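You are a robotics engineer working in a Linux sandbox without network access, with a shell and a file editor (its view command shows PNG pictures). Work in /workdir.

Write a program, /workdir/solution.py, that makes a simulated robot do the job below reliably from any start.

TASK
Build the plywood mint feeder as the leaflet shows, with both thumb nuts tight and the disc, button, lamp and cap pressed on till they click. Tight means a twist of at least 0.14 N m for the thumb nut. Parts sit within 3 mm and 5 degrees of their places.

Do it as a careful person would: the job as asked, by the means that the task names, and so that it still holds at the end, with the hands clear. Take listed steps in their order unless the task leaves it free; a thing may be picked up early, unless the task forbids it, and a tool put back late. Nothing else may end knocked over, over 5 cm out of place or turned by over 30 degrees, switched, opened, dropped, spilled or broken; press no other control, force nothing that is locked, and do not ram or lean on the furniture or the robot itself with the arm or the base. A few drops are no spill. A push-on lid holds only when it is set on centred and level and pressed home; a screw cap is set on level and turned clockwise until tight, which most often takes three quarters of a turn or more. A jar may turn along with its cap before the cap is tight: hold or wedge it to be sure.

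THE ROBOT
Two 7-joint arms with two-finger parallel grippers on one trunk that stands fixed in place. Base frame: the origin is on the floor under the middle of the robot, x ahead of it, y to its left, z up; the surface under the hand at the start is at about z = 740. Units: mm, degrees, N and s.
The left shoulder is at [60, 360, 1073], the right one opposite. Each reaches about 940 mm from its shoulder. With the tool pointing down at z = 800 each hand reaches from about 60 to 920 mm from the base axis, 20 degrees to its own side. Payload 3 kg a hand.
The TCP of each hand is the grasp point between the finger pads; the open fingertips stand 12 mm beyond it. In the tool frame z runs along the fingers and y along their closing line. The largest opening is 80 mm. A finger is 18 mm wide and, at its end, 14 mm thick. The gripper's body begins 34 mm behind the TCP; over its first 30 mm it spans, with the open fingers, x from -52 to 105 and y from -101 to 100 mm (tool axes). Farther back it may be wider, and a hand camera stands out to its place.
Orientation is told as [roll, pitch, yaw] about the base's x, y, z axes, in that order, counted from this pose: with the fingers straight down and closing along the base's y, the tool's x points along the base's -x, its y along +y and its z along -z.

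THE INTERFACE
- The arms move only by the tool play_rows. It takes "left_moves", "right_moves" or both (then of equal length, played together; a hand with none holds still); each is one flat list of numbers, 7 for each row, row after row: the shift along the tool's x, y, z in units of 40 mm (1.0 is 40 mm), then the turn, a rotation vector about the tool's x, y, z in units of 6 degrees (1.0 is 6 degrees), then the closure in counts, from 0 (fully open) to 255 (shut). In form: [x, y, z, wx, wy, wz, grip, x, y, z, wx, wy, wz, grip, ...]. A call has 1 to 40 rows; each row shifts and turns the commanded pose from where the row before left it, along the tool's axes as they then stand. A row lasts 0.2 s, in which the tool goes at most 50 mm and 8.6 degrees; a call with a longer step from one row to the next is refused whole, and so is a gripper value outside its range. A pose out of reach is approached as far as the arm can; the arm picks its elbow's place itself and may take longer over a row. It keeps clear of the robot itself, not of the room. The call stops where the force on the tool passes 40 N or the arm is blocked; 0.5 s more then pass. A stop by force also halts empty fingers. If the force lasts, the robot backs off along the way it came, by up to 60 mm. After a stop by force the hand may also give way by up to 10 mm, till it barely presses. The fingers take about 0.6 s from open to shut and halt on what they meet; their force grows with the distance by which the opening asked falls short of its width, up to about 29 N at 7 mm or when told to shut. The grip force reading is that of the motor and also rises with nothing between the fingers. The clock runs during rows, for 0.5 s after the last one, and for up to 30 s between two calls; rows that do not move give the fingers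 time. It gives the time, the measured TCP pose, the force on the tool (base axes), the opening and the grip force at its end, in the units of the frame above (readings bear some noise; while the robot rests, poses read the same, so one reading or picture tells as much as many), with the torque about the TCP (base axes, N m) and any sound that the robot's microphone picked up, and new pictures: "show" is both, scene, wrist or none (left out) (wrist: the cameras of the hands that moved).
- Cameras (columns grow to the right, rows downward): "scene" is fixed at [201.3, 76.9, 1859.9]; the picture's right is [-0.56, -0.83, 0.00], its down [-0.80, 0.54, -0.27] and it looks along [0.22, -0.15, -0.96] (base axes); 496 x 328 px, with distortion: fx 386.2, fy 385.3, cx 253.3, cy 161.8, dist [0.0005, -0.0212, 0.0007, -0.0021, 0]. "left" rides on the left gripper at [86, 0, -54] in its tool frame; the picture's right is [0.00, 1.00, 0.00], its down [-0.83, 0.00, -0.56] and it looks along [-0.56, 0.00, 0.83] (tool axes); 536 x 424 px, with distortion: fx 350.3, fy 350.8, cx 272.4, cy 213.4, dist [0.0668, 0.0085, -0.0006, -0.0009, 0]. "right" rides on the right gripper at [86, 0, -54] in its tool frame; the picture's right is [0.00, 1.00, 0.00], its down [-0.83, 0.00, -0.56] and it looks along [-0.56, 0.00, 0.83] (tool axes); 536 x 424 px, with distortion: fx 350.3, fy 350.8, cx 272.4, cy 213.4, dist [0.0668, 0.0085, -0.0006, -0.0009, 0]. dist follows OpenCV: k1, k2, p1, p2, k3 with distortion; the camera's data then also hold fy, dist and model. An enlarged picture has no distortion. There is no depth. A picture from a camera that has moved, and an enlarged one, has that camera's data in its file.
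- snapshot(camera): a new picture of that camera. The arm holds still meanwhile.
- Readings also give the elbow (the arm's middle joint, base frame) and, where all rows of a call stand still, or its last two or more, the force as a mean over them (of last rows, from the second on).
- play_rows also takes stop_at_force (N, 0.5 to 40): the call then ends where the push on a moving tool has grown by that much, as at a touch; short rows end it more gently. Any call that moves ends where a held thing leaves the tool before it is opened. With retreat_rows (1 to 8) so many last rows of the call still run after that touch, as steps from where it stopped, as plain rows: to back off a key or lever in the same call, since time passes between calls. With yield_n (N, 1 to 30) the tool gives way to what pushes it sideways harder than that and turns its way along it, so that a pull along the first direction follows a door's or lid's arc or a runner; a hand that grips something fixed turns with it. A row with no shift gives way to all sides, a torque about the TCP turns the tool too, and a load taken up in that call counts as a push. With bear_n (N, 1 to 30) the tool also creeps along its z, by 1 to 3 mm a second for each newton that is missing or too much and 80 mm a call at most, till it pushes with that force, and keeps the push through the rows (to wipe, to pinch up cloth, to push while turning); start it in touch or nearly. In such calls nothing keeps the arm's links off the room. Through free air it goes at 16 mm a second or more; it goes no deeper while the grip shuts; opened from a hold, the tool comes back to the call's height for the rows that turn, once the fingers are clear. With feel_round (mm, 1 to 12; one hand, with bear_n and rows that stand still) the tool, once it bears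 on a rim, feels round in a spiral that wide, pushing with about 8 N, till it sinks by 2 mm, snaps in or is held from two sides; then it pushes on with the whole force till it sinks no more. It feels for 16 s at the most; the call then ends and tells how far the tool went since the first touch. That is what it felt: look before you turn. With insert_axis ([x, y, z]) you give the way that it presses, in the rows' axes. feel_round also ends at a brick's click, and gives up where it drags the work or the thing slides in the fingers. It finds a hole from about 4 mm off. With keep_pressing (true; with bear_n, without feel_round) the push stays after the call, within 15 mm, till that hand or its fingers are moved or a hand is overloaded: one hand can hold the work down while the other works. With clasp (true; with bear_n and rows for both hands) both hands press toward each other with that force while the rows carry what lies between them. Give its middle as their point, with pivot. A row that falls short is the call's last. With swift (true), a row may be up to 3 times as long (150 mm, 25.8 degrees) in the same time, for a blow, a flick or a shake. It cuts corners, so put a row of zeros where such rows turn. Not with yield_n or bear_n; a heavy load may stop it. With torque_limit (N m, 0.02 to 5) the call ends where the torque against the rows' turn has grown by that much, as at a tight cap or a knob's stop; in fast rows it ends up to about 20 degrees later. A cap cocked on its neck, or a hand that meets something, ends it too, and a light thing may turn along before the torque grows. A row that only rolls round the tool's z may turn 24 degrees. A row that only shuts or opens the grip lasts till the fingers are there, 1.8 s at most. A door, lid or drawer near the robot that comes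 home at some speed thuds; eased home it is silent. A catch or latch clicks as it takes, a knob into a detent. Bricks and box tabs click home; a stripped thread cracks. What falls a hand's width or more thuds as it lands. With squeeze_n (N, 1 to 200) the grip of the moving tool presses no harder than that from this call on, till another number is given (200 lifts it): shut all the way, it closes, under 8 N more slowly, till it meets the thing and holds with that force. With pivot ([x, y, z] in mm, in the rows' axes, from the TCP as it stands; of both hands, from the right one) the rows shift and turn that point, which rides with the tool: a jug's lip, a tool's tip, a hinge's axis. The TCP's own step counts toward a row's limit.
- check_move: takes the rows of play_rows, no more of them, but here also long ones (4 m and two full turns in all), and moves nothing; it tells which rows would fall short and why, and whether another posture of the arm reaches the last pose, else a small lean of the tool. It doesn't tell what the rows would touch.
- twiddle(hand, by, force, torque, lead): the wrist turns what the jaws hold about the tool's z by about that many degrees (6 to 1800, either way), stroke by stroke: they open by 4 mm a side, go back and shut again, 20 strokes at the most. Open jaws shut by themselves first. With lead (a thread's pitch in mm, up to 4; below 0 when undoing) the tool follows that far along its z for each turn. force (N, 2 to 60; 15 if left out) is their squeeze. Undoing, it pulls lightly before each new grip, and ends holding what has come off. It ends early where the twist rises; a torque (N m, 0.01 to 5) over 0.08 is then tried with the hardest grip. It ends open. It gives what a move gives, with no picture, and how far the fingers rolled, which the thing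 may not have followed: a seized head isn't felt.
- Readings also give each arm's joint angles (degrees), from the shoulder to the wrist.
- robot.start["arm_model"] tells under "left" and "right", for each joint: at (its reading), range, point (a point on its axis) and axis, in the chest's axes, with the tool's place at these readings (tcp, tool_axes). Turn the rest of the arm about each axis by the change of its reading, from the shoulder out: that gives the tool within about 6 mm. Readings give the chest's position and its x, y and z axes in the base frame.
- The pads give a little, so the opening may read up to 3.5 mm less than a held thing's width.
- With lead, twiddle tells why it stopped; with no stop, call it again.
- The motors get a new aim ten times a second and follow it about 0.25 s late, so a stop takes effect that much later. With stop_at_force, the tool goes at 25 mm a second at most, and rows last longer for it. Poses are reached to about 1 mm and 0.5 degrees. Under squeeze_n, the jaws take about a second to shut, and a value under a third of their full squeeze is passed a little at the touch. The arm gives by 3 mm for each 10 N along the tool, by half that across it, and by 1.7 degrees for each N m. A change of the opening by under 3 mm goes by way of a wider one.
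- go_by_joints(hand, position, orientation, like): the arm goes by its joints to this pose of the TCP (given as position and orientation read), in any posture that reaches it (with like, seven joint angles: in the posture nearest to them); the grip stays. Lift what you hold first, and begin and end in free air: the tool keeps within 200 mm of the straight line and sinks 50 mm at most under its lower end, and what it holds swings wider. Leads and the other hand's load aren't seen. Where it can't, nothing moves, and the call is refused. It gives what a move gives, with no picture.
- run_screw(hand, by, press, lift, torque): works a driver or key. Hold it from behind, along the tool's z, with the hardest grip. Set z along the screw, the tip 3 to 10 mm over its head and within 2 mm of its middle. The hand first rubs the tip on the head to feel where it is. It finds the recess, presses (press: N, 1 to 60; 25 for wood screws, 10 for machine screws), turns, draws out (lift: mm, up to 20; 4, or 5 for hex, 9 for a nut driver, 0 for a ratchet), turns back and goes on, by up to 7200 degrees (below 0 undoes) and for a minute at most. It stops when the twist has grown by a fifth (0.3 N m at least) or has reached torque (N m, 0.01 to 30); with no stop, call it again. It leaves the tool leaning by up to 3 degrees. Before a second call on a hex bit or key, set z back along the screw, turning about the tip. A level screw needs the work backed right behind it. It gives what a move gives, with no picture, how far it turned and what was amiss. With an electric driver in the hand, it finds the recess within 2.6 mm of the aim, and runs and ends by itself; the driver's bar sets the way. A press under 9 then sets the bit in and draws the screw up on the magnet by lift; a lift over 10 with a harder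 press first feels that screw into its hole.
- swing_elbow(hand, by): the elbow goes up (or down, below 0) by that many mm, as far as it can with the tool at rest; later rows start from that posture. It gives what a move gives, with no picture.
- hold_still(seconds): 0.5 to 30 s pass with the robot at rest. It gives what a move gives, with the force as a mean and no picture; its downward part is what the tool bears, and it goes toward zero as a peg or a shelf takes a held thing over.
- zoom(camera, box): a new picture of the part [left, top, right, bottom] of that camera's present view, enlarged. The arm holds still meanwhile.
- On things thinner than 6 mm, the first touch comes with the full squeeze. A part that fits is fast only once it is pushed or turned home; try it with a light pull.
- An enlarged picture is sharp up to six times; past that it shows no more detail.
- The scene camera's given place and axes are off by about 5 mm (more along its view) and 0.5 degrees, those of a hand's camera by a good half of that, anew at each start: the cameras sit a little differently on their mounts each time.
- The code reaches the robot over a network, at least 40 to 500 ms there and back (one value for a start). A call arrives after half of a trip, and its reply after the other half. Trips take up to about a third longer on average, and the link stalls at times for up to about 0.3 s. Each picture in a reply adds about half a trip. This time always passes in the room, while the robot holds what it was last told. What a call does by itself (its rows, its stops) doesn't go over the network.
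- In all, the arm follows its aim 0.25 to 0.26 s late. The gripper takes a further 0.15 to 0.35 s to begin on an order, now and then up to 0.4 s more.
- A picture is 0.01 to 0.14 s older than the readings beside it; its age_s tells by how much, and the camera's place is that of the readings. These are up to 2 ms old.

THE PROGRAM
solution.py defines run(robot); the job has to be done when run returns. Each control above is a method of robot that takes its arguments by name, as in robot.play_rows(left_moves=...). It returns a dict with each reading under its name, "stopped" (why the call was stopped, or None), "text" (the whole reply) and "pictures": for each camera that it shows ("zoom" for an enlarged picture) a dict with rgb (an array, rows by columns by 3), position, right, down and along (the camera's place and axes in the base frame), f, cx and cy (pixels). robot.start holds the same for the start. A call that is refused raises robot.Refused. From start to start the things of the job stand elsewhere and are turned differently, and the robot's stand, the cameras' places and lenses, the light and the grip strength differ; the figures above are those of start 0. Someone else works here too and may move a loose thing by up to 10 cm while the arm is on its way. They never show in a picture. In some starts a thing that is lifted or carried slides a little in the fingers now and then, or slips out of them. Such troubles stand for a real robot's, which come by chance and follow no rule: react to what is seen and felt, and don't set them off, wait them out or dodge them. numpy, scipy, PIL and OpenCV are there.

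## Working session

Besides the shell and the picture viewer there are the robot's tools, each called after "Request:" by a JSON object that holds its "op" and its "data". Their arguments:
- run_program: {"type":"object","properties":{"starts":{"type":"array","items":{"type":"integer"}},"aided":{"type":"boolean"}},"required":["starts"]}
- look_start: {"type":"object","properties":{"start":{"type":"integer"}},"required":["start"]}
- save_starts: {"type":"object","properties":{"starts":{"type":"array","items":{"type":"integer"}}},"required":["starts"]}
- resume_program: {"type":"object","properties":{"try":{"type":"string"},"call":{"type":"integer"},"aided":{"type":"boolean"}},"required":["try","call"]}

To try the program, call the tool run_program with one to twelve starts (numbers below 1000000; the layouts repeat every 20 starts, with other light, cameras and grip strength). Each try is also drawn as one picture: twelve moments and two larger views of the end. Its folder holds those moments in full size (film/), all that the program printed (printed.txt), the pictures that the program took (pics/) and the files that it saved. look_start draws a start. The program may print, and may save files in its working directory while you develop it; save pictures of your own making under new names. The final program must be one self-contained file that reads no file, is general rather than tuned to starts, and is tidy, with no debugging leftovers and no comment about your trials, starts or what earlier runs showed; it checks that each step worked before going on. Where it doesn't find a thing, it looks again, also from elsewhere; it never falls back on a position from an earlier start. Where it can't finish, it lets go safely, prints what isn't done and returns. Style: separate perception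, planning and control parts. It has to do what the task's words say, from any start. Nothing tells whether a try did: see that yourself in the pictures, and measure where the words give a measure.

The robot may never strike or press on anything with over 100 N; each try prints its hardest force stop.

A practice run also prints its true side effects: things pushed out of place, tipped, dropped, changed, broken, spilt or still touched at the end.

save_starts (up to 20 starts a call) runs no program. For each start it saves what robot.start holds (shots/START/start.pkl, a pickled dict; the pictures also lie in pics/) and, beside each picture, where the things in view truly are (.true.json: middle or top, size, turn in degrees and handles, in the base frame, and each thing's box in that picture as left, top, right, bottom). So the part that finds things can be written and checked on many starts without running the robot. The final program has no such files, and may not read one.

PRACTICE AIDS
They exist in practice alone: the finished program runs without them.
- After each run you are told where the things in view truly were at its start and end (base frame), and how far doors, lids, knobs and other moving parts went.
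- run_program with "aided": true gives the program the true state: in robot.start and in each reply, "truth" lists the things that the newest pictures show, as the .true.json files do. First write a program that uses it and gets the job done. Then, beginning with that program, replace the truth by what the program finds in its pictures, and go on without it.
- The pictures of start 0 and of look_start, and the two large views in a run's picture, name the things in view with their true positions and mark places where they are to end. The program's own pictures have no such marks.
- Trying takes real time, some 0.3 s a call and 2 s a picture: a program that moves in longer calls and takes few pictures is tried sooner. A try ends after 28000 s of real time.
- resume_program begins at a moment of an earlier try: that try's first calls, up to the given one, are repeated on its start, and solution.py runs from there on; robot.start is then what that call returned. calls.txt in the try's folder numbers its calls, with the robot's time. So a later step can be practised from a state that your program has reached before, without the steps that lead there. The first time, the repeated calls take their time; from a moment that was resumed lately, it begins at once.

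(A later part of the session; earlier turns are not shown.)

Request:
{"op": "run_program", "data": {"starts": [41,44,45,46,48,49,52,54], "aided": true}}

```text
start 41: the program ran to its end; ended at 1104 s after 471 calls; force stops 0; side effects: none; picture: runs/021_start41/film.png
truly, at the start (base frame, mm): feeder base middle [520.0, 10.0, 751.0], turned -90.0 degrees; side wall middle [420.0, 225.0, 790.0], turned -90.0 degrees; cross brace middle [388.0, 355.0, 758.0], turned -90.0 degrees; side wall middle [420.0, 175.0, 790.0], turned -90.0 degrees; cross brace middle [432.0, 355.0, 758.0], turned -90.0 degrees; servo plate middle [510.0, 355.0, 759.0], turned -90.0 degrees; controller board middle [537.0, 206.0, 756.0], turned -92.0 degrees; block battery middle [641.0, 352.0, 749.0], turned -59.0 degrees; catch dish middle [658.0, 62.0, 750.0], turned -171.0 degrees; hopper bridge middle [382.0, 10.0, 759.0], turned 0.0 degrees; feeder deck middle [435.0, -240.0, 785.0], turned -90.0 degrees; servo middle [564.0, -413.0, 750.0], turned 28.0 degrees; spacer middle [339.0, -210.0, 752.0], turned 51.0 degrees; spacer middle [479.0, -398.0, 752.0], turned 164.0 degrees; hopper tube middle [677.0, -113.0, 782.0], turned -51.0 degrees; start button middle [370.0, -111.0, 769.0], turned -49.0 degrees
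truly, at the end (base frame, mm): feeder base middle [520.0, 10.0, 751.0], turned -90.0 degrees; side wall middle [519.0, 61.0, 791.0], turned 90.0 degrees; cross brace middle [466.0, 10.0, 817.0], turned -90.0 degrees; side wall middle [520.0, -39.0, 791.0], turned -90.0 degrees; cross brace middle [573.0, 11.0, 817.0], turned -90.0 degrees; servo plate middle [520.0, 10.0, 817.0], turned -90.0 degrees; controller board middle [554.0, 11.0, 763.0], turned -90.0 degrees; block battery middle [520.0, 88.0, 756.0], turned -90.0 degrees; catch dish middle [484.0, 20.0, 757.0], turned -14.0 degrees; hopper bridge middle [519.0, -16.0, 866.0], turned 90.0 degrees; feeder deck middle [519.0, 11.0, 855.0], turned -90.0 degrees; spacer middle [577.0, -15.0, 850.0], turned -149.0 degrees; spacer middle [463.0, -16.0, 850.0], turned -39.0 degrees; hopper tube middle [519.0, -15.0, 887.0], turned 174.0 degrees; thumb nut middle [576.0, -15.0, 876.0], turned -9.0 degrees; thumb nut middle [462.0, -15.0, 876.0], turned -141.0 degrees
Taking up the servo again: the servo is not where it was.
Taking up the cap again: the cap does not lie as it was first seen.
Taking up the cap again: the cap does not lie as it was first seen.
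The feeder is built.
calls 471 clock 1104 real 2317 cpu 220

start 44: the program ran to its end; ended at 1361 s after 577 calls; force stops 0; side effects: none; picture: runs/021_start44/film.png
truly, at the start (base frame, mm): feeder base middle [420.0, -40.0, 751.0], turned -90.0 degrees; side wall middle [320.0, 175.0, 790.0], turned -90.0 degrees; cross brace middle [288.0, 305.0, 758.0], turned -90.0 degrees; side wall middle [320.0, 125.0, 790.0], turned -90.0 degrees; cross brace middle [332.0, 305.0, 758.0], turned -90.0 degrees; servo plate middle [410.0, 305.0, 759.0], turned -90.0 degrees; controller board middle [441.0, 147.0, 756.0], turned -93.0 degrees; block battery middle [562.0, 33.0, 749.0], turned -162.0 degrees; catch dish middle [276.0, -159.0, 750.0], turned 4.0 degrees; hopper bridge middle [282.0, -40.0, 759.0], turned 0.0 degrees; feeder deck middle [335.0, -290.0, 785.0], turned -90.0 degrees; servo middle [358.0, -473.0, 766.0], turned 21.0 degrees; spacer middle [476.0, -371.0, 757.0], turned 163.0 degrees; spacer middle [436.0, -451.0, 752.0], turned 45.0 degrees; hopper tube middle [541.0, -33.0, 782.0], turned 158.0 degrees; start button middle [563.0, -259.0, 756.0], turned 97.0 degrees
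truly, at the end (base frame, mm): feeder base middle [420.0, -39.0, 751.0], turned -90.0 degrees; side wall middle [420.0, 11.0, 791.0], turned -90.0 degrees; side wall middle [420.0, -89.0, 791.0], turned -90.0 degrees; catch dish middle [384.0, -30.0, 757.0], turned 136.0 degrees; hopper bridge middle [420.0, -65.0, 866.0], turned -91.0 degrees; feeder deck middle [419.0, -39.0, 855.0], turned -90.0 degrees; hopper tube middle [420.0, -66.0, 887.0], turned -74.0 degrees; start button middle [397.0, -112.0, 836.0], turned 69.0 degrees; pilot lamp middle [441.0, -112.0, 836.0], turned 161.0 degrees; thumb nut middle [362.0, -65.0, 876.0], turned -67.0 degrees; thumb nut middle [476.0, -65.0, 876.0], turned -116.0 degrees; pocket disc middle [420.0, -29.0, 848.0], turned -71.0 degrees; hopper cap middle [420.0, -66.0, 928.0], turned 111.0 degrees
Taking up the dish again: the dish has left the left hand.
Taking up the servo again: the servo has left the right hand.
Taking up the button again: the fingers do not close on the button as they should.
Taking up the button again: the button does not lie as it was first seen.
The feeder is built.
calls 577 clock 1361 real 3051 cpu 252

start 45: the program ran to its end; ended at 1143 s after 514 calls; force stops 0; side effects: none; picture: runs/021_start45/film.png
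truly, at the start (base frame, mm): feeder base middle [463.0, 76.0, 751.0], turned -90.0 degrees; side wall middle [370.0, 275.0, 790.0], turned -90.0 degrees; cross brace middle [338.0, 405.0, 758.0], turned -90.0 degrees; side wall middle [370.0, 225.0, 790.0], turned -90.0 degrees; cross brace middle [382.0, 405.0, 758.0], turned -90.0 degrees; servo plate middle [460.0, 405.0, 759.0], turned -90.0 degrees; controller board middle [493.0, 251.0, 756.0], turned -90.0 degrees; block battery middle [567.0, 389.0, 749.0], turned -128.0 degrees; catch dish middle [686.0, 373.0, 750.0], turned 81.0 degrees; hopper bridge middle [332.0, 60.0, 759.0], turned 0.0 degrees; feeder deck middle [385.0, -190.0, 785.0], turned -90.0 degrees; servo middle [720.0, -347.0, 766.0], turned -133.0 degrees; spacer middle [686.0, -210.0, 752.0], turned -43.0 degrees; spacer middle [583.0, -210.0, 752.0], turned -120.0 degrees; hopper tube middle [593.0, 71.0, 782.0], turned -76.0 degrees; start button middle [402.0, -70.0, 756.0], turned -77.0 degrees
truly, at the end (base frame, mm): feeder base middle [463.0, 76.0, 751.0], turned -90.0 degrees; side wall middle [464.0, 126.0, 791.0], turned -90.0 degrees; side wall middle [463.0, 26.0, 791.0], turned -90.0 degrees; catch dish middle [428.0, 85.0, 757.0], turned 48.0 degrees; hopper bridge middle [463.0, 50.0, 866.0], turned 90.0 degrees; feeder deck middle [464.0, 76.0, 855.0], turned -90.0 degrees; hopper tube middle [463.0, 51.0, 887.0], turned -21.0 degrees; start button middle [442.0, 3.0, 836.0], turned 18.0 degrees; pilot lamp middle [486.0, 3.0, 836.0], turned -45.0 degrees; thumb nut middle [407.0, 50.0, 876.0], turned 67.0 degrees; thumb nut middle [521.0, 50.0, 876.0], turned 120.0 degrees; pocket disc middle [464.0, 86.0,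 848.0], turned -88.0 degrees; hopper cap middle [463.0, 51.0, 928.0], turned 40.0 degrees
Taking up the lamp again: the lamp does not lie as it was first seen.
Taking up the nut again: the nut has left the left hand.
The feeder is built.
calls 514 clock 1143 real 2402 cpu 215

start 46: the program ran to its end; ended at 854 s after 232 calls; force stops 0; side effects: none; picture: runs/021_start46/film.png
truly, at the start (base frame, mm): feeder base middle [462.0, -38.0, 751.0], turned -79.0 degrees; side wall middle [370.0, 175.0, 790.0], turned -90.0 degrees; cross brace middle [338.0, 305.0, 758.0], turned -90.0 degrees; side wall middle [370.0, 125.0, 790.0], turned -90.0 degrees; cross brace middle [382.0, 305.0, 758.0], turned -90.0 degrees; servo plate middle [460.0, 305.0, 759.0], turned -90.0 degrees; controller board middle [494.0, 145.0, 756.0], turned -82.0 degrees; block battery middle [659.0, 314.0, 749.0], turned -93.0 degrees; catch dish middle [611.0, 52.0, 750.0], turned -167.0 degrees; hopper bridge middle [332.0, -40.0, 759.0], turned 0.0 degrees; feeder deck middle [385.0, -290.0, 785.0], turned -90.0 degrees; servo middle [712.0, -233.0, 766.0], turned -130.0 degrees; spacer middle [408.0, -444.0, 752.0], turned -21.0 degrees; spacer middle [650.0, -294.0, 752.0], turned -144.0 degrees; hopper tube middle [535.0, 277.0, 782.0], turned 170.0 degrees; start button middle [613.0, -168.0, 756.0], turned 171.0 degrees
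truly, at the end (base frame, mm): feeder base middle [462.0, -38.0, 751.0], turned -79.0 degrees; side wall middle [370.0, 175.0, 790.0], turned -90.0 degrees; controller board middle [492.0, -35.0, 769.0], turned -79.0 degrees; block battery middle [446.0, 38.0, 756.0], turned -79.0 degrees; catch dish middle [424.0, -35.0, 757.0], turned -7.0 degrees; hopper bridge middle [332.0, -40.0, 759.0], turned 0.0 degrees; feeder deck middle [385.0, -290.0, 785.0], turned -90.0 degrees; servo middle [712.0, -233.0, 766.0], turned -130.0 degrees; spacer middle [408.0, -444.0, 752.0], turned -21.0 degrees; spacer middle [650.0, -294.0, 752.0], turned -144.0 degrees; hopper tube middle [535.0, 277.0, 782.0], turned 170.0 degrees; start button middle [613.0, -168.0, 756.0], turned 171.0 degrees; pilot lamp middle [607.0, -352.0, 749.0], turned 91.0 degrees; thumb nut middle [484.0, -462.0, 747.0], turned -130.0 degrees; thumb nut middle [486.0, -208.0, 747.0], turned 43.0 degrees; pocket disc middle [596.0, 161.0, 749.0], turned -90.0 degrees
Taking up the board again: the board has left the left hand.
Taking up the board again: the board is not where it was.
Taking up the board again: the board is not where it was.
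Taking up the board again: the board is not where it was.
Taking up the board again: the board is not where it was.
Taking up the board again: the board is not where it was.
Taking up the board again: the board is not where it was.
Taking up the board again: the board is not where it was.
Taking up the board again: the board is not where it was.
Taking up the board again: the board is not where it was.
Stopped: the board could not be fitted.  Not done: board, wall, wall, brace, brace, plate, servo, deck, button, lamp, disc, spacer, spacer, bridge, nut, nut, tube, cap.
calls 232 clock 853 real 1518 cpu 408

start 48: the program ran to its end; ended at 519 s after 201 calls; force stops 0; side effects: none; picture: runs/021_start48/film.png
truly, at the start (base frame, mm): feeder base middle [497.0, -112.0, 751.0], turned 108.0 degrees; side wall middle [370.0, 125.0, 790.0], turned -90.0 degrees; cross brace middle [338.0, 255.0, 758.0], turned -90.0 degrees; side wall middle [370.0, 75.0, 790.0], turned -90.0 degrees; cross brace middle [382.0, 255.0, 758.0], turned -90.0 degrees; servo plate middle [460.0, 255.0, 759.0], turned -90.0 degrees; controller board middle [310.0, 24.0, 746.0], turned -10.0 degrees; block battery middle [569.0, 307.0, 749.0], turned 142.0 degrees; catch dish middle [557.0, 220.0, 750.0], turned 157.0 degrees; hopper bridge middle [332.0, -90.0, 759.0], turned 0.0 degrees; feeder deck middle [385.0, -340.0, 785.0], turned -90.0 degrees; servo middle [482.0, 60.0, 766.0], turned 176.0 degrees; spacer middle [684.0, -434.0, 752.0], turned 122.0 degrees; spacer middle [288.0, -250.0, 752.0], turned -63.0 degrees; hopper tube middle [634.0, -309.0, 782.0], turned -90.0 degrees; start button middle [636.0, -434.0, 756.0], turned -63.0 degrees
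truly, at the end (base frame, mm): feeder base middle [496.0, -112.0, 751.0], turned 108.0 degrees; side wall middle [511.0, -159.0, 791.0], turned -72.0 degrees; cross brace middle [295.0, 256.0, 743.0], turned -89.0 degrees; side wall middle [481.0, -64.0, 791.0], turned 108.0 degrees; cross brace middle [445.0, -128.0, 817.0], turned -72.0 degrees; servo plate middle [460.0, 255.0, 759.0], turned -90.0 degrees; controller board middle [464.0, -123.0, 763.0], turned 108.0 degrees; block battery middle [520.0, -186.0, 756.0], turned 108.0 degrees; catch dish middle [534.0, -110.0, 757.0], turned 27.0 degrees; hopper bridge middle [332.0, -90.0, 759.0], turned 0.0 degrees; feeder deck middle [385.0, -340.0, 785.0], turned -90.0 degrees; servo middle [482.0, 60.0, 766.0], turned 176.0 degrees; spacer middle [684.0, -434.0, 752.0], turned 122.0 degrees; spacer middle [288.0, -250.0, 752.0], turned -63.0 degrees; hopper tube middle [634.0, -309.0, 782.0], turned -90.0 degrees; start button middle [636.0, -434.0, 756.0], turned -63.0 degrees
Taking up the brace again: the brace has left the right hand.
Stopped: no grip brings the brace to its place.  Not done: brace, plate, servo, deck, button, lamp, disc, spacer, spacer, bridge, nut, nut, tube, cap.
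calls 201 clock 519 real 1054 cpu 181

start 49: the program ran to its end; ended at 1159 s after 500 calls; force stops 14, the hardest at 62 N; side effects: none; picture: runs/021_start49/film.png
truly, at the start (base frame, mm): feeder base middle [529.0, 28.0, 751.0], turned -94.0 degrees; side wall middle [420.0, 225.0, 790.0], turned -90.0 degrees; cross brace middle [388.0, 355.0, 758.0], turned -90.0 degrees; side wall middle [420.0, 175.0, 790.0], turned -90.0 degrees; cross brace middle [432.0, 355.0, 758.0], turned -90.0 degrees; servo plate middle [510.0, 355.0, 759.0], turned -90.0 degrees; controller board middle [536.0, 196.0, 756.0], turned -87.0 degrees; block battery middle [710.0, 367.0, 749.0], turned -75.0 degrees; catch dish middle [673.0, 78.0, 750.0], turned -87.0 degrees; hopper bridge middle [382.0, 10.0, 759.0], turned 0.0 degrees; feeder deck middle [435.0, -240.0, 785.0], turned -90.0 degrees; servo middle [553.0, -411.0, 750.0], turned 173.0 degrees; spacer middle [538.0, -157.0, 752.0], turned 45.0 degrees; spacer middle [425.0, -11.0, 752.0], turned 91.0 degrees; hopper tube middle [649.0, -87.0, 782.0], turned 15.0 degrees; start button middle [384.0, -100.0, 756.0], turned 31.0 degrees
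truly, at the end (base frame, mm): feeder base middle [519.0, 30.0, 751.0], turned -94.0 degrees; side wall middle [523.0, 80.0, 791.0], turned -94.0 degrees; cross brace middle [466.0, 34.0, 817.0], turned -94.0 degrees; side wall middle [516.0, -20.0, 791.0], turned -94.0 degrees; cross brace middle [573.0, 26.0, 817.0], turned -94.0 degrees; servo plate middle [520.0, 30.0, 817.0], turned -94.0 degrees; controller board middle [553.0, 29.0, 763.0], turned -94.0 degrees; block battery middle [525.0, 107.0, 756.0], turned -94.0 degrees; catch dish middle [484.0, 42.0, 757.0], turned 171.0 degrees; hopper bridge middle [382.0, 10.0, 759.0], turned 0.0 degrees; feeder deck middle [469.0, 32.0, 859.0], turned -99.0 degrees; spacer middle [410.0, 15.0, 841.0], turned 87.0 degrees; spacer middle [425.0, -11.0, 752.0], turned 91.0 degrees; hopper tube middle [649.0, -87.0, 782.0], turned 15.0 degrees; start button middle [441.0, -37.0, 834.0], turned -130.0 degrees; pilot lamp middle [483.0, -44.0, 844.0], turned -146.0 degrees
he dish again: the spacer is caught.
Taking up the dish again: stopped in row 1 (right hand): the force on the tool passed its limit at 40 N (the readings are from after the stop); the commanded pose is now the measured one.
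Taking up the board again: the fingers do not get down to the board.
Taking up the board again: the board does not lie as it was first seen.
Taking up the wall again: the wall does not go home.
Taking up the servo again: the servo has left the right hand.
Taking up the spacer again: stopped in row 34 (left hand): the force on the tool passed its limit at 40 N (the readings are from after the stop); the commanded pose is now the measured one.
Taking up the spacer again: stopped in row 2 (left hand): the force on the tool passed its limit at 56 N (the readings are from after the stop); the commanded pose is now the measured one.
Taking up the spacer again: stopped in row 2 (left hand): the force on the tool passed its limit at 44 N (the readings are from after the stop); the commanded pose is now the measured one.
Taking up the spacer again: stopped in row 2 (left hand): the force on the tool passed its limit at 45 N (the readings are from after the stop); the commanded pose is now the measured one.
Taking up the spacer again: stopped in row 2 (left hand): the force on the tool passed its limit at 52 N (the readings are from after the stop); the commanded pose is now the measured one.
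Taking up the spacer again: stopped in row 2 (left hand): the force on the tool passed its limit at 59 N (the readings are from after the stop); the commanded pose is now the measured one.
Taking up the spacer again: stopped in row 2 (left hand): the force on the tool passed its limit at 57 N (the readings are from after the stop); the commanded pose is now the measured one.
Taking up the spacer again: stopped in row 2 (left hand): the force on the tool passed its limit at 45 N (the readings are from after the stop); the commanded pose is now the measured one.
Taking up the spacer again: stopped in row 2 (left hand): the force on the tool passed its limit at 45 N (the readings are from after the stop); the commanded pose is now the measured one.
Taking up the spacer again: stopped in row 2 (left hand): the force on the tool passed its limit at 62 N (the readings are from after the stop); the commanded pose is now the measured one.
Stopped: the spacer could not be fitted.  Not done: spacer, bridge, nut, nut, tube, cap.
calls 500 clock 1158 real 2157 cpu 246

start 52: the program ran to its end; ended at 999 s after 431 calls; force stops 0; side effects: none; picture: runs/021_start52/film.png
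truly, at the start (base frame, mm): feeder base middle [418.0, -30.0, 751.0], turned -89.0 degrees; side wall middle [320.0, 175.0, 790.0], turned -90.0 degrees; side wall middle [320.0, 125.0, 790.0], turned -90.0 degrees; cross brace middle [332.0, 305.0, 758.0], turned -90.0 degrees; servo plate middle [410.0, 305.0, 759.0], turned -90.0 degrees; controller board middle [435.0, 152.0, 756.0], turned -90.0 degrees; block battery middle [365.0, 423.0, 749.0], turned -78.0 degrees; catch dish middle [578.0, -26.0, 750.0], turned -21.0 degrees; hopper bridge middle [282.0, -40.0, 759.0], turned 0.0 degrees; feeder deck middle [335.0, -290.0, 785.0], turned -90.0 degrees; servo middle [485.0, -240.0, 769.0], turned -90.0 degrees; spacer middle [450.0, -433.0, 752.0], turned -102.0 degrees; spacer middle [460.0, -517.0, 752.0], turned 9.0 degrees; hopper tube middle [580.0, -269.0, 782.0], turned -70.0 degrees; start button middle [552.0, -205.0, 756.0], turned -27.0 degrees; pilot lamp middle [544.0, -350.0, 756.0], turned 178.0 degrees
truly, at the end (base frame, mm): feeder base middle [418.0, -30.0, 751.0], turned -89.0 degrees; side wall middle [417.0, 20.0, 791.0], turned 91.0 degrees; side wall middle [419.0, -80.0, 791.0], turned 91.0 degrees; cross brace middle [364.0, -31.0, 817.0], turned -89.0 degrees; controller board middle [452.0, -28.0, 763.0], turned -89.0 degrees; catch dish middle [383.0, -21.0, 757.0], turned 29.0 degrees; hopper bridge middle [419.0, -56.0, 866.0], turned -89.0 degrees; feeder deck middle [418.0, -30.0, 855.0], turned -89.0 degrees; spacer middle [361.0, -57.0, 850.0], turned 99.0 degrees; hopper tube middle [418.0, -56.0, 887.0], turned -46.0 degrees; start button middle [397.0, -103.0, 836.0], turned 131.0 degrees; pilot lamp middle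 [441.0, -103.0, 836.0], turned -144.0 degrees; thumb nut middle [475.0, -55.0, 876.0], turned 1.0 degrees; thumb nut middle [361.0, -57.0, 876.0], turned -53.0 degrees; pocket disc middle [418.0, -21.0, 848.0], turned -89.0 degrees; hopper cap middle [418.0, -56.0, 928.0], turned 128.0 degrees
The feeder is built.
calls 431 clock 999 real 2273 cpu 192

start 54: the program ran to its end; ended at 1235 s after 459 calls; force stops 0; side effects: none; picture: runs/021_start54/film.png
truly, at the start (base frame, mm): feeder base middle [654.0, 56.0, 751.0], turned -148.0 degrees; side wall middle [520.0, 275.0, 790.0], turned -90.0 degrees; cross brace middle [488.0, 405.0, 758.0], turned -90.0 degrees; side wall middle [520.0, 225.0, 790.0], turned -90.0 degrees; cross brace middle [532.0, 405.0, 758.0], turned -90.0 degrees; servo plate middle [610.0, 405.0, 759.0], turned -90.0 degrees; controller board middle [640.0, 251.0, 756.0], turned -90.0 degrees; block battery middle [673.0, 493.0, 749.0], turned 118.0 degrees; catch dish middle [834.0, 383.0, 750.0], turned -143.0 degrees; hopper bridge middle [482.0, 60.0, 759.0], turned 0.0 degrees; feeder deck middle [535.0, -190.0, 785.0], turned -90.0 degrees; servo middle [541.0, -332.0, 766.0], turned -176.0 degrees; spacer middle [498.0, -41.0, 752.0], turned 129.0 degrees; spacer middle [590.0, -310.0, 752.0], turned 88.0 degrees; hopper tube middle [680.0, 352.0, 782.0], turned -176.0 degrees; start button middle [651.0, -390.0, 756.0], turned -135.0 degrees
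truly, at the end (base frame, mm): feeder base middle [654.0, 56.0, 751.0], turned -148.0 degrees; side wall middle [612.0, 29.0, 791.0], turned -148.0 degrees; side wall middle [697.0, 82.0, 791.0], turned -148.0 degrees; hopper bridge middle [632.0, 42.0, 866.0], turned -148.0 degrees; feeder deck middle [654.0, 56.0, 855.0], turned -148.0 degrees; hopper tube middle [680.0, 352.0, 782.0], turned -176.0 degrees; start button middle [581.0, 36.0, 836.0], turned 115.0 degrees; pilot lamp middle [604.0, -2.0, 836.0], turned 116.0 degrees; thumb nut middle [662.0, -6.0, 876.0], turned 21.0 degrees; thumb nut middle [602.0, 90.0, 876.0], turned 8.0 degrees; pocket disc middle [662.0, 61.0, 848.0], turned -147.0 degrees; hopper cap middle [598.0, -134.0, 746.0], turned 65.0 degrees
Taking up the dish again: the fingers do not close on the dish as they should.
Taking up the dish again: the dish does not lie as it was first seen.
Stopped: a thumb nut does not come tight.  Not done: nut, tube, cap.
calls 459 clock 1235 real 2422 cpu 224
```

```bash
cd /workdir && cat dev.py && cat src/e_scene.py && grep -n "Taking up\|Setback" runs/021_start46/log.txt | cut -c1-200 | head -20
```

```text
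# ---- development wrapper ----
import sys,os,time,pickle,traceback
np.set_printoptions(precision=2,suppress=True,linewidth=250)
_NAMES={'feeder base':'base','side wall':'wall','cross brace':'brace','servo plate':'plate','controller board':'board','block battery':'battery','catch dish':'dish','hopper bridge':'bridge','feeder deck':'deck','servo':'servo','spacer':'spacer','hopper tube':'tube','start button':'button','pilot lamp':'lamp','thumb nut':'nut','pocket disc':'disc','hopper cap':'cap','leaflet':'leaflet'}
class _D: n=0;depth=0;f=None;B=None;truth=[];t0=time.time();k=0;clock=0;cpu=0
def _log(*a):
    print('  '*_D.depth+' '.join(str(x) for x in a),file=_D.f,flush=True)
def _p(T): return '(%.1f %.1f %.1f y%.1f t%.1f)'%(*T[:3,3],yaw_of(T),tilt_of(T))
def _s(x):
    if isinstance(x,Thing): return x.kind+_p(x.T)
    if isinstance(x,Step): return 'step:'+x.kind
    if isinstance(x,Transfer): return 'way[%s %s w%.0f gap%.0f room%.1f c%.1f lean%.0f %s]'%(x.part.kind,x.side,x.grip.width,x.gap,x.room,x.cost,180-tilt_of(x.taken),_p(x.goal) if x.goal is not None else '')
    if isinstance(x,Hand): return x.side
    if isinstance(x,View): return 'view%d'%getattr(x,'k',-1)
    if isinstance(x,np.ndarray): return _p(x) if x.shape==(4,4) else str(x) if x.size<7 else 'arr'
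    if isinstance(x,(list,tuple)): return '[%d]'%len(x) if len(x)>2 or (x and not isinstance(x[0],(Transfer,View))) else '['+','.join(map(_s,x))+']'
    if isinstance(x,(float,np.floating)): return '%.2f'%x
    if isinstance(x,(int,str,bool,np.bool_)) or x is None: return str(x)
    return type(x).__name__
def _true(t):
    c=[(norm(np.array(o['centre'])-t.middle),o) for o in _D.truth if _NAMES.get(o['name'])==t.kind and 'centre' in o]
    if not c: return ''
    d,o=min(c,key=lambda a:a[0]);return 'belief-truth %s yaw %.1f'%(t.middle-o['centre'],wrap(yaw_of(t.T)-o.get('yaw',0),180))
class _Spy:
    def __init__(s,r): s.r=r;s.start=r.start;s.Refused=r.Refused
    def __getattr__(s,k):
        f=getattr(s.r,k)
        def g(**a):
            _D.n+=1;r=f(**a)
            if r.get('truth'): _D.truth=r['truth']
            _D.clock=r.get('clock',_D.clock)
            x=[l for l in r.get('text','').split('\n') if l and not l.startswith(('clock','left_','right_','chest','stops so far','left joints','right joints','stopped in row'))]
            if k in('zoom','snapshot') or 'every row is in reach' in r.get('text',''): return r
            o={q:v for q,v in a.items() if not q.endswith('_moves')};t=''
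            for side in SIGN:
                if side+'_position' in r and (side+'_moves' in a or a.get('hand')==side):
                    t+=' %s%d %s F%s M%s w%.1f j7 %.0f'%(side[0].upper(),len(a.get(side+'_moves',[]))//7,np.array(r[side+'_position']),np.array(r[side+'_contact_force']),np.array(r[side+'_moment']),r[side+'_width'],r[side+'_joint angles'][6])
            st=r.get('stopped') or ''
            _log('#%d %.0fs %s'%(_D.n,_D.clock,k.replace('play_rows','')),t,o or '','TOUCH' if 'asked' in st else ('STOP '+st[:160]) if st else '',r.get('heard',''),' | '.join(l for l in x if 'truth' not in l and not l.startswith('stopped'))[:260])
            return r
        return g
def _trace(c,name,after=None):
    f=getattr(c,name) if c else globals()[name]
    def g(*a,**k):
        t=time.process_time();n=_D.n
        head='%s(%s)'%(name,', '.join([_s(x) for x in a[1 if c else 0:]]+[_s(x) for x in k.values()]))
        if after is None: _log('>',head)
        _D.depth+=1
        try: r=f(*a,**k)
        except Exception as e: _D.depth-=1;_log('!',name,type(e).__name__,e);raise
        _D.depth-=1
        if after: _log('=',head,'->',_s(r),after(a,r),'cpu%.1f'%(time.process_time()-t))
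        elif r is not None and not isinstance(r,Hand): _log('<',name,_s(r))
        return r
    setattr(c,name,g) if c else globals().__setitem__(name,g)
for _n in 'get_bearings survey find_feeder seek take set_down relocate seat let_go make_way carry_out withdraw closer'.split(): _trace(Builder,_n)
for _n in 'grasp insert screw release'.split(): _trace(Hand,_n)
for _n in 'sight sight_held sight_fitted'.split(): _trace(Scene,_n,lambda a,r:_p(a[1].T)+' '+_true(a[1]))
for _n in 'sight_feeder seek_feeder'.split(): _trace(Scene,_n,lambda a,r:_s(a[0].reference)+' '+_true(a[0].reference))
for _n in 'take_stock sketch'.split(): _trace(Scene,_n,lambda a,r:''.join('\n      %s %s'%(_s(t),_true(t)) for t in a[0].things)+'\n missing %s'%a[0].missing())
_trace(None,'find',lambda a,r:'%s match %.2f'%(_s(r.thing),r.match))
_trace(None,'calibrate',lambda a,r:str([h.camera.error for h in _D.B.hands.values()]))
for _n in 'relocations blockers'.split(): _trace(None,_n,lambda a,r:'')
_follow=Hand.follow
def _f(h,rows,stopped):
    A=h.aim
    for r in rows: A=A@twist(r[:6]*ROW)
    _D.inn.append((h.side,len(rows),bool(stopped),A,h.tool,h.doubt));_follow(h,rows,stopped)
_D.inn=[];Hand.follow=_f
_ins=Hand.insert
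def _in(h,seat,*a):
    _log('tool goal',(seat@inv(h.load.T))[:3,3]-h.bias);return _ins(h,seat,*a)
Hand.insert=_in
_view=Hand.view
def _v(h,picture):
    v=_view(h,picture);_D.k+=1;v.k=_D.k;sc=_D.B.scene
    pic=dict(picture);pic['rgb']=cv2.imencode('.png',np.asarray(picture['rgb']))[1]
    pickle.dump(dict(pic=pic,side=h.side,width=h.width,cam={s:dict(vars(o.camera),lens=None) for s,o in _D.B.hands.items()},things=[(t.kind,t.T,t in sc.seats) for t in sc.things] if sc else [],table=_D.B.table,truth=_D.truth,call=_D.n),open('v%03d.pkl'%_D.k,'wb'))
    return v
Hand.view=_v
_init=Builder.__init__
def _i(b,r): _init(b,r);_D.B=b
Builder.__init__=_i
_run=run
def run(robot):
    _D.f=open('log.txt','w');cv2.setNumThreads(1)
    try: _run(_Spy(robot))
    except Exception: traceback.print_exc(file=_D.f);_D.f.flush();print(traceback.format_exc()[-700:])
    pickle.dump(_D.inn,open('inn.pkl','wb'))
    print('calls',_D.n,'clock %.0f real %.0f cpu %.0f'%(_D.clock,time.time()-_D.t0,time.process_time()))


# ======================================================================================
# Perception: what is known of the table
# ======================================================================================

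SURE = 0.5
PLAUSIBLE = 0.28


class Scene:
    """The fixtures, the loose parts and the feeder as far as it is built."""

    def __init__(self, table):
        self.table = table
        self.things = []
        self.seats = {}
        self.stood = set()

    def of(self, kind):
        return [thing for thing in self.things if thing.kind == kind]

    def without(self, *things):
        return [thing for thing in self.things if thing not in things]

    def loose(self, kind=None):
        kinds = [kind] if kind else [step.kind for step in STEPS]
        return [thing for thing in self.without(*self.seats) if thing.kind in kinds]

    def fitted(self, kind):
        return next((part for part in self.seats if part.kind == kind), None)

    def missing(self):
        return [kind for kind, count in KIT.items() if len(self.of(kind)) < count]

    @property
    def due(self):
        """The next step of the leaflet."""
        return STEPS[len(self.seats) - 1]

    @property
    def reference(self):
        """The part of the feeder that shows best from above."""
        return self.fitted("deck") or self.fitted("base")

    def goal(self, step, turn=0):
        """Where the part of a step belongs; its mate locates it once that is fitted."""
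        mate = self.fitted(step.mate) or self.reference
        return mate.T @ inv(self.seats[mate]) @ step.seat @ pose(yaw=turn)

    def level(self, part, T):
        """A fitted part's pose with the height and the level that its seat gives it."""
        return pose(*T[:2, 3], self.table.height + self.seats[part][2, 3], yaw_of(T))

    def move_feeder(self, T):
        change = T @ inv(self.reference.T)
        for part in self.seats:
            part.T = change @ part.T

    def sight_feeder(self, view, least):
        """Corrects the feeder's pose, and that of each part that locates another, if it shows well enough."""
        seen = Thing(self.reference.kind, self.level(self.reference, self.reference.T))
        if fit(seen, [view], self.without(self.reference), (1.5, 1.5, 0.3, 0, 0, 1)) < least:
            return False
        self.move_feeder(seen.T)
        for kind in {step.mate for step in STEPS if not self.fitted(step.kind)} - {"base", "deck"}:
            mate = self.fitted(kind)
            seen = mate and Thing(kind, mate.T)
            if mate and fit(seen, [view], self.without(mate), (0.6, 0.6, 0, 0, 0, 0.4)) > SURE:
                mate.T = seen.T
        return True

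    def seek_feeder(self, views):
        """Finds the feeder again after it has been moved."""
        if any(self.sight_feeder(view, 0.7) for view in views):
            return True
        old, world = self.reference.T, self.without(*self.seats)
        evidence = [Evidence(view, world, self.table) for view in views]
        height = self.level(self.reference, old)[2, 3]
        found = find(self.reference.kind, evidence, world, self.table, old[:2, 3], 160, height)
        if not found.gain > 0:
            return False
        self.move_feeder(found.thing.T @ pose(yaw=180 * (abs(yaw_of(inv(old) @ found.thing.T)) > 90)))
        if any(self.sight_feeder(view, SURE) for view in views):
            return True
        self.move_feeder(old)
        return False

    def sight(self, part, view, reach):
        """Corrects a loose part's pose if it shows where it was, or within some reach of there."""
        world = self.without(part)
        evidence = [Evidence(view, world, self.table)]
        best = Finding(Thing(part.kind, part.T)).refine(evidence, world, self.table)
        if best.edges < SURE:
            other = find(part.kind, evidence, world, self.table, part.middle, reach)
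            best = other if other.merit > 1.3 * best.merit else best
        if best.edges < SURE and best.match < PLAUSIBLE:
            return False
        part.T = best.thing.T
        return True

    def sight_held(self, part, view, doubtful):
        """Corrects the pose of a part in the hand, which may have slid, and tells how well it shows."""
        best, expected = 0.0, part.T
        for spread in (1.2, 0.4, 0.15, 0.5, 0.6, 1), (1.2, 0.4, 4, 0.5, 3, 1), (4, 0.5, 5, 1.5, 8, 3):
            if best < (0.9 if doubtful else 0.78):
                seen = Thing(part.kind, expected)
                quality = fit(seen, [view], self.without(part), spread, view.tool)
                if quality > best + 0.1:
                    best, part.T = quality, seen.T
        return best

    def sight_fitted(self, part, view):
        """Whether a part that has just been fitted shows within the tolerance of its place."""
        seen = Thing(part.kind, part.T)
        quality = fit(seen, [view], self.without(part), (1, 1, 1, 1, 1, 1))
        off = untwist(inv(part.T) @ seen.T)
        part.T = self.level(part, seen.T if quality > SURE else part.T)
        return quality > 0.4 and norm(off[:3]) < 3 and norm(off[3:]) < 4

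    def sketch(self, views):
        """Finds the largest things roughly, as far as cameras allow that are not yet calibrated."""
        evidence = [Evidence(view, [], self.table) for view in views]
        for kind in ("leaflet", "base", "deck"):
            found = find(kind, evidence, self.things, self.table)
            if found.gain > 0:
                self.add(found.thing, evidence)

    def take_stock(self, views, closer):
        """Checks the loose parts against new views and looks for all that is missing.

        For a doubtful finding it asks closer(point) for one more view.
        """
        before = self.loose()
        self.things = self.without(*before)
        evidence = [Evidence(view, self.things, self.table) for view in views]
        for kind, count in KIT.items():
            known = [part for part in before if part.kind == kind]
            for _ in range(count - len(self.of(kind))):
                found = Finding(known.pop()).refine(evidence, self.things, self.table) if known else None
                if not found or found.match < SURE:
                    found = find(kind, evidence, self.things, self.table)
                looked = []
                while kind not in FURNITURE and 0 < found.match < SURE and len(looked) < 3:
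                    if any(norm(found.thing.middle - point) < 30 for point in looked):
                        break
                    looked.append(found.thing.middle)
                    evidence += [Evidence(view, self.things, self.table) for view in closer(looked[-1])]
                    found = find(kind, evidence, self.things, self.table)
                if found.match > PLAUSIBLE:
                    self.add(found.thing, evidence)

    def add(self, thing, evidence):
        """Takes in a thing together with the stand that goes with it."""
        self.things.append(thing)
        if thing.kind == "base":
            self.seats[thing] = np.eye(4)
        stands = self.stands(thing, evidence)
        self.things += stands
        for e, new in itertools.product(evidence, [*stands, thing]):
            e.add(new)

    def stands(self, part, evidence):
        name, turn = RISERS.get(part.kind, (part.kind + " rack", 0))
        if part.kind not in STANDS or part.kind in self.stood:
            return []
        height = self.table.height
        raised = [other for other in self.of(part.kind) if abs(other.T[2, 3] - height - STANDS[part.kind]) < 2]
        if len(raised) < KIT[part.kind]:
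            found = find(name, evidence, self.things, self.table) if name in FURNITURE else None
            self.stood.update([part.kind] if found else [])
            return [found.thing] if found and found.match > PLAUSIBLE else []
        self.stood.add(part.kind)
        stand = Thing(name, pose(*np.mean([other.T[:2, 3] for other in raised], 0), height, yaw_of(part.T) + turn))
        if part.kind not in RISERS:
            Finding(stand).refine(evidence, self.things, self.table)
            for other in raised:
                Finding(other).refine(evidence, [stand, *self.without(other)], self.table)
        return [stand]
254:    ! insert Setback the board has left the left hand
255:  ! seat Setback the board has left the left hand
477:  ! take Setback the board is not where it was
487:  ! take Setback the board is not where it was
497:  ! take Setback the board is not where it was
507:  ! take Setback the board is not where it was
518:  ! take Setback the board is not where it was
528:  ! take Setback the board is not where it was
538:  ! take Setback the board is not where it was
548:  ! take Setback the board is not where it was
558:  ! take Setback the board is not where it was
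```

View /workdir/runs/021_start46/film.png

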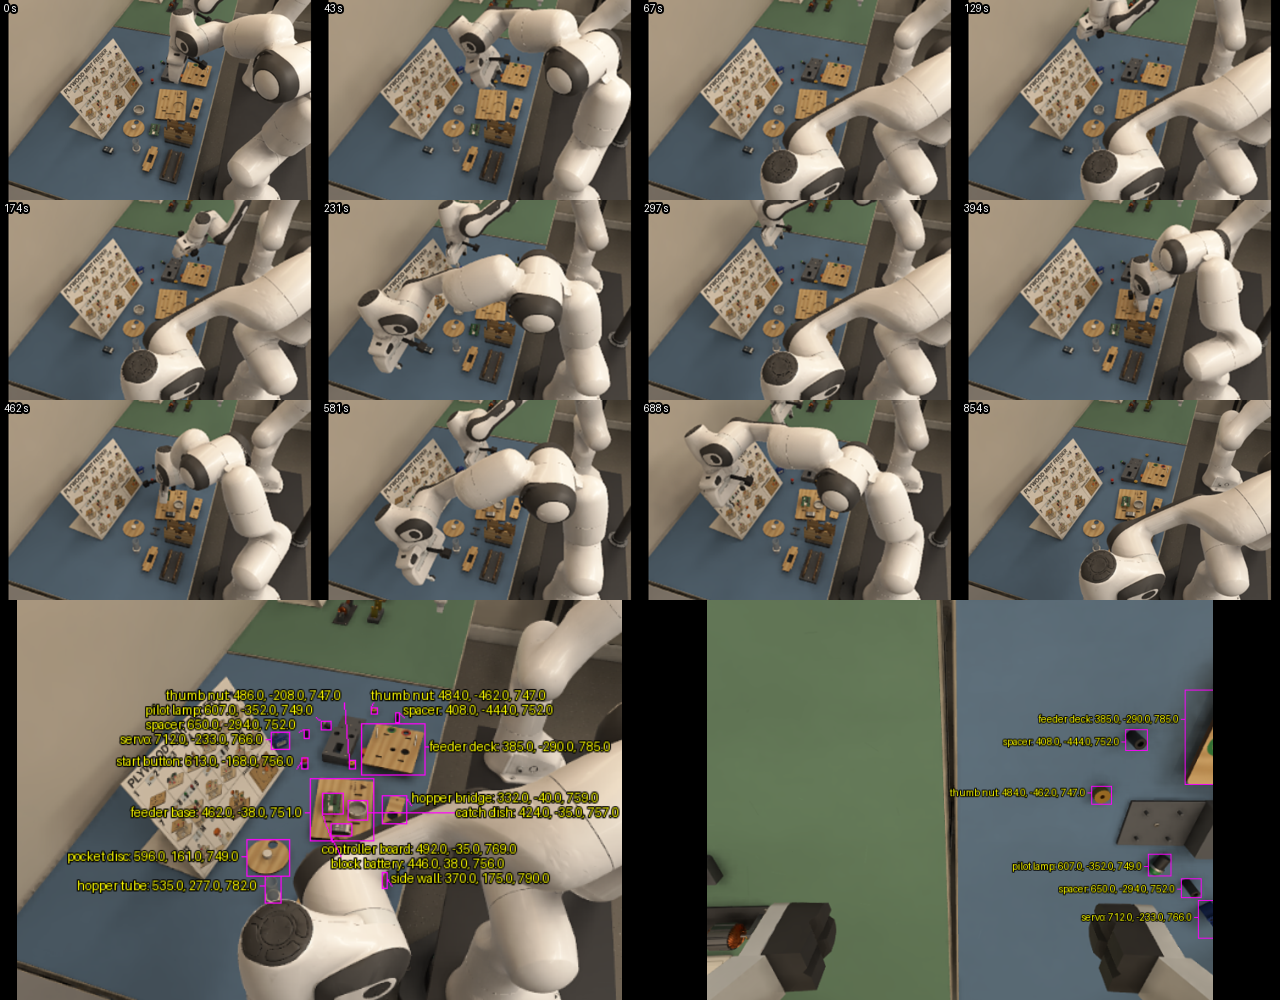

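```bash
cd /workdir && sed -n 225,262p runs/021_start46/log.txt | cut -c1-230; echo ...; sed -n 440,480p runs/021_start46/log.txt | cut -c1-200
```

```text
    tool goal [446.66  36.32 767.5 ]
    > insert((446.7 38.8 747.2 y-78.6 t0.0), 5.00, [2], False)
      #99 434s   L4 [446.9  37.3 774.4] F[-0.2 -0.1 -0.4] M[ 0.01  0.04 -0.01] w47.5 j7 -21 {'stop_at_force': 4}   
      #100 435s   L1 [447.3  36.2 774.3] F[ 0.   0.1 -0.9] M[-0.03  0.02 -0.02] w47.5 j7 -22 {'stop_at_force': 4}   
      #101 436s   L1 [446.6  36.3 775.9] F[ 0.1  0.4 -0.7] M[ 0.02 -0.01  0.01] w47.5 j7 -21 {'stop_at_force': 4}   
      #102 438s   L7 [446.   35.6 768. ] F[0.6 0.8 0.2] M[-0.02  0.01  0.01] w47.5 j7 -21 {'stop_at_force': 4} TOUCH  
    < insert True
  > release()
    #103 440s   L1 [446.4  34.7 768.2] F[ 0.3 -0.1 -0.7] M[ 0.   -0.01  0.  ] w55.1 j7 -21    
    #104 442s   L6 [445.8  34.1 827.5] F[0.4 0.2 1. ] M[ 0.01  0.   -0.02] w55.1 j7 -24    
  = sight_feeder(view65, 0.50) -> True base(462.2 -37.6 740.2 y-78.6 t0.0) belief-truth [0.2  0.44 0.17] yaw 0.4 cpu0.4
  = sight_fitted(battery(446.8 38.9 747.2 y-78.6 t0.0), view65) -> True (446.1 38.7 747.4 y-78.2 t0.0) belief-truth [0.24 1.05 0.19] yaw 0.8 cpu0.1
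> carry_out(step:board)
  > take(way[board left w70 gap80 room7.1 c4.8 lean0 (495.5 -30.9 757.2 y-78.6 t0.0)])
    #107 448s   L21 [495.1 146.3 820.7] F[-0.4  0.2 -0.7] M[ 0.02  0.01 -0.01] w80.1 j7 -136    
    = sight(board(495.0 144.5 750.4 y-81.8 t0.0), view66, 110) -> True (494.6 144.7 750.4 y-81.8 t0.0) belief-truth [ 0.59 -0.35  0.39] yaw 0.2 cpu0.8
    > grasp(board(494.6 144.7 750.4 y-81.8 t0.0), Grip, int64)
      #109 451s   L2 [494.4 145.  810.1] F[ 1.  -0.5  0.1] M[-0.01 -0.01 -0.01] w80.1 j7 -135 {'stop_at_force': 4}   
      #110 453s   L3 [494.3 146.  779.1] F[ 0.5  0.6 -0.1] M[0.04 0.   0.03] w80.1 j7 -133 {'stop_at_force': 4}   
      #111 455s   L2 [494.7 145.9 760.3] F[0.3 0.3 1. ] M[0.02 0.   0.  ] w80.1 j7 -131 {'stop_at_force': 5}   
      #112 457s   L1 [494.5 146.  760. ] F[-0.1  0.1 -0.1] M[-0.01  0.   -0.01] w68.9 j7 -131    
      #113 459s   L3 [495.2 144.9 789.9] F[-0.7 -0.3 -0.4] M[-0.04  0.03  0.04] w68.9 j7 -133 {'stop_at_force': 12}   
  > seat(left, step:board, -0.00)
    #114 462s   L12 [494.5 -29.6 822.4] F[-0.2  0.   0.6] M[-0.05  0.01 -0.02] w68.9 j7 -116    
    = sight_held(board(494.5 -30.4 812.9 y-78.6 t0.2), view67, False) -> 0.67 (494.2 -30.6 813.0 y-78.6 t0.3) belief-truth [ 0.2  -0.6  -0.15] yaw 0.4 cpu2.4
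    = sight_feeder(view68, 0.50) -> True base(462.1 -37.5 740.2 y-78.6 t0.0) belief-truth [0.11 0.49 0.2 ] yaw 0.4 cpu0.5
    tool goal [495.81 -29.88 766.79]
    > insert((495.4 -30.8 757.2 y-78.6 t0.0), 5.00, [2], False)
      #117 469s   L4 [494.5 -31.4 776.5] F[ 0.5 -0.6  0.1] M[-0.06 -0.03  0.01] w62.0 j7 -113 {'stop_at_force': 4} TOUCH  
    ! insert Setback the board has left the left hand
  ! seat Setback the board has left the left hand
  > let_go(left)
    > survey(board)
      > find_feeder()
        > closer([462.11 -37.51 751.2 ], 330, None)
          #118 472s   L11 [479.3 -32.1 992.9] F[ 0.  -1.   0.3] M[-0.01 -0.01 -0.04] w79.8 j7 -93    
        < closer [view69]
          = sight_feeder(view69, 0.70) -> True base(462.5 -37.4 740.6 y-78.6 t0.0) belief-truth [0.46 0.57 0.61] yaw 0.4 cpu0.4
...
    = take_stock([12], method) -> None 
      leaflet(689.0 61.0 740.8 y-6.7 t0.0) 
      base(462.2 -37.8 740.7 y-78.6 t0.0) belief-truth [0.16 0.2  0.68] yaw 0.4
      deck riser(385.4 -289.7 740.4 y-90.0 t0.0) 
      holder(536.0 -265.1 740.4 y0.0 t0.0) 
      wall rack(370.6 149.7 740.4 y90.0 t0.0) 
      plate riser(332.6 -39.5 740.4 y90.0 t0.0) 
      plate riser(460.5 305.2 740.4 y89.9 t0.0) 
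      brace rack(360.3 305.1 740.4 y89.9 t0.0) 
      board riser(494.8 144.3 740.4 y-82.1 t0.0) 
      dish(424.4 -35.5 748.0 y131.2 t0.0) belief-truth [ 0.38 -0.47  1.05] yaw -41.8
      battery(446.0 38.5 747.9 y-78.2 t0.0) belief-truth [0.19 0.8  0.7 ] yaw 0.8
      deck(385.5 -289.7 762.4 y-90.0 t0.0) belief-truth [ 0.46  0.27 -0.01] yaw 0.0
      wall(370.5 125.2 743.4 y-90.0 t0.0) belief-truth [0.5  0.23 0.39] yaw -0.0
      wall(370.5 175.2 743.4 y90.0 t0.0) belief-truth [0.47 0.24 0.39] yaw 0.0
      disc(596.7 161.3 740.4 y-90.2 t0.0) 
      bridge(332.9 -39.4 756.4 y-0.3 t0.0) belief-truth [0.95 0.58 0.39] yaw -0.3
      plate(460.5 305.1 756.4 y90.0 t0.0) belief-truth [0.5  0.14 0.39] yaw 0.0
      brace(382.7 305.4 743.4 y-90.1 t0.0) belief-truth [0.68 0.41 0.39] yaw -0.1
      brace(338.7 305.2 743.4 y89.9 t0.0) belief-truth [0.69 0.21 0.39] yaw -0.1
      board(495.8 -34.4 752.0 y-79.5 t0.0) belief-truth [  3.84   0.59 -11.  ] yaw -0.5
      servo(712.0 -232.5 740.4 y-129.5 t0.0) belief-truth [0.02 0.47 0.39] yaw 0.5
      tube(535.6 277.2 740.4 y34.4 t0.0) belief-truth [0.57 0.15 0.89] yaw 44.4
      nut(484.5 -462.4 740.4 y141.0 t0.0) 
      lamp(593.0 -345.8 748.5 y70.8 t85.0) belief-truth [0.76 1.48 1.26] yaw -20.2
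      spacer(649.8 -293.2 740.4 y108.1 t0.0) belief-truth [-0.18  0.82  0.89] yaw 72.1
      spacer(408.0 -444.1 740.4 y-10.8 t0.0) belief-truth [-242.   -150.03    0.89] yaw -46.8
 missing ['cap', 'nut', 'button'] cpu26.9
  > take(way[board right w45 gap57 room2.3 c3.3 lean0 (495.5 -31.1 757.7 y-78.6 t0.0)])
    #187 762s   R21 [496.4 -36.4 826.1] F[ 0.5 -0.1  0.5] M[ 0.   -0.03  0.03] w80.2 j7 -66    
      = find(board, [1], [25], Table, [495.84 -34.41 758.  ], 110) -> Finding board(487.4 -21.7 750.4 y-81.0 t0.0) match 0.21 cpu0.6
    = sight(board(495.8 -34.4 752.0 y-79.5 t0.0), view135, 110) -> False (495.8 -34.4 752.0 y-79.5 t0.0) belief-truth [  3.84   0.59 -11.  ] yaw -0.5 cpu1.3
    > seek(board(495.8 -34.4 752.0 y-79.5 t0.0), right)
      > closer([495.84 -34.41 758.  ], 330, right)
        #189 766s   R10 [ 496.9  -52.5 1000.4] F[-0.4 -0.7 -0.3] M[-0.01 -0.02  0.02] w80.2 j7 -51    
      < closer [view136]
      = sight(board(495.8 -34.4 752.0 y-79.5 t0.0), view136, 170) -> True (492.2 -33.8 752.0 y-78.6 t0.0) belief-truth [  0.21   1.23 -11.  ] yaw 0.4 cpu0.4
  ! take Setback the board is not where it was
  > take(way[board right w45 gap50 room2.3 c3.8 lean0 (495.5 -31.1 757.7 y-78.6 t0.0)])
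    #192 771s   R10 [492.8 -33.6 824.9] F[0.1 0.6 0.3] M[-0.05  0.   -0.06] w80.2 j7 -67    
      = find(board, [1], [25], Table, [492.21 -33.77 758.  ], 110) -> Finding board(487.8 -21.2 750.4 y-81.1 t0.0) match 0.20 cpu0.7
```

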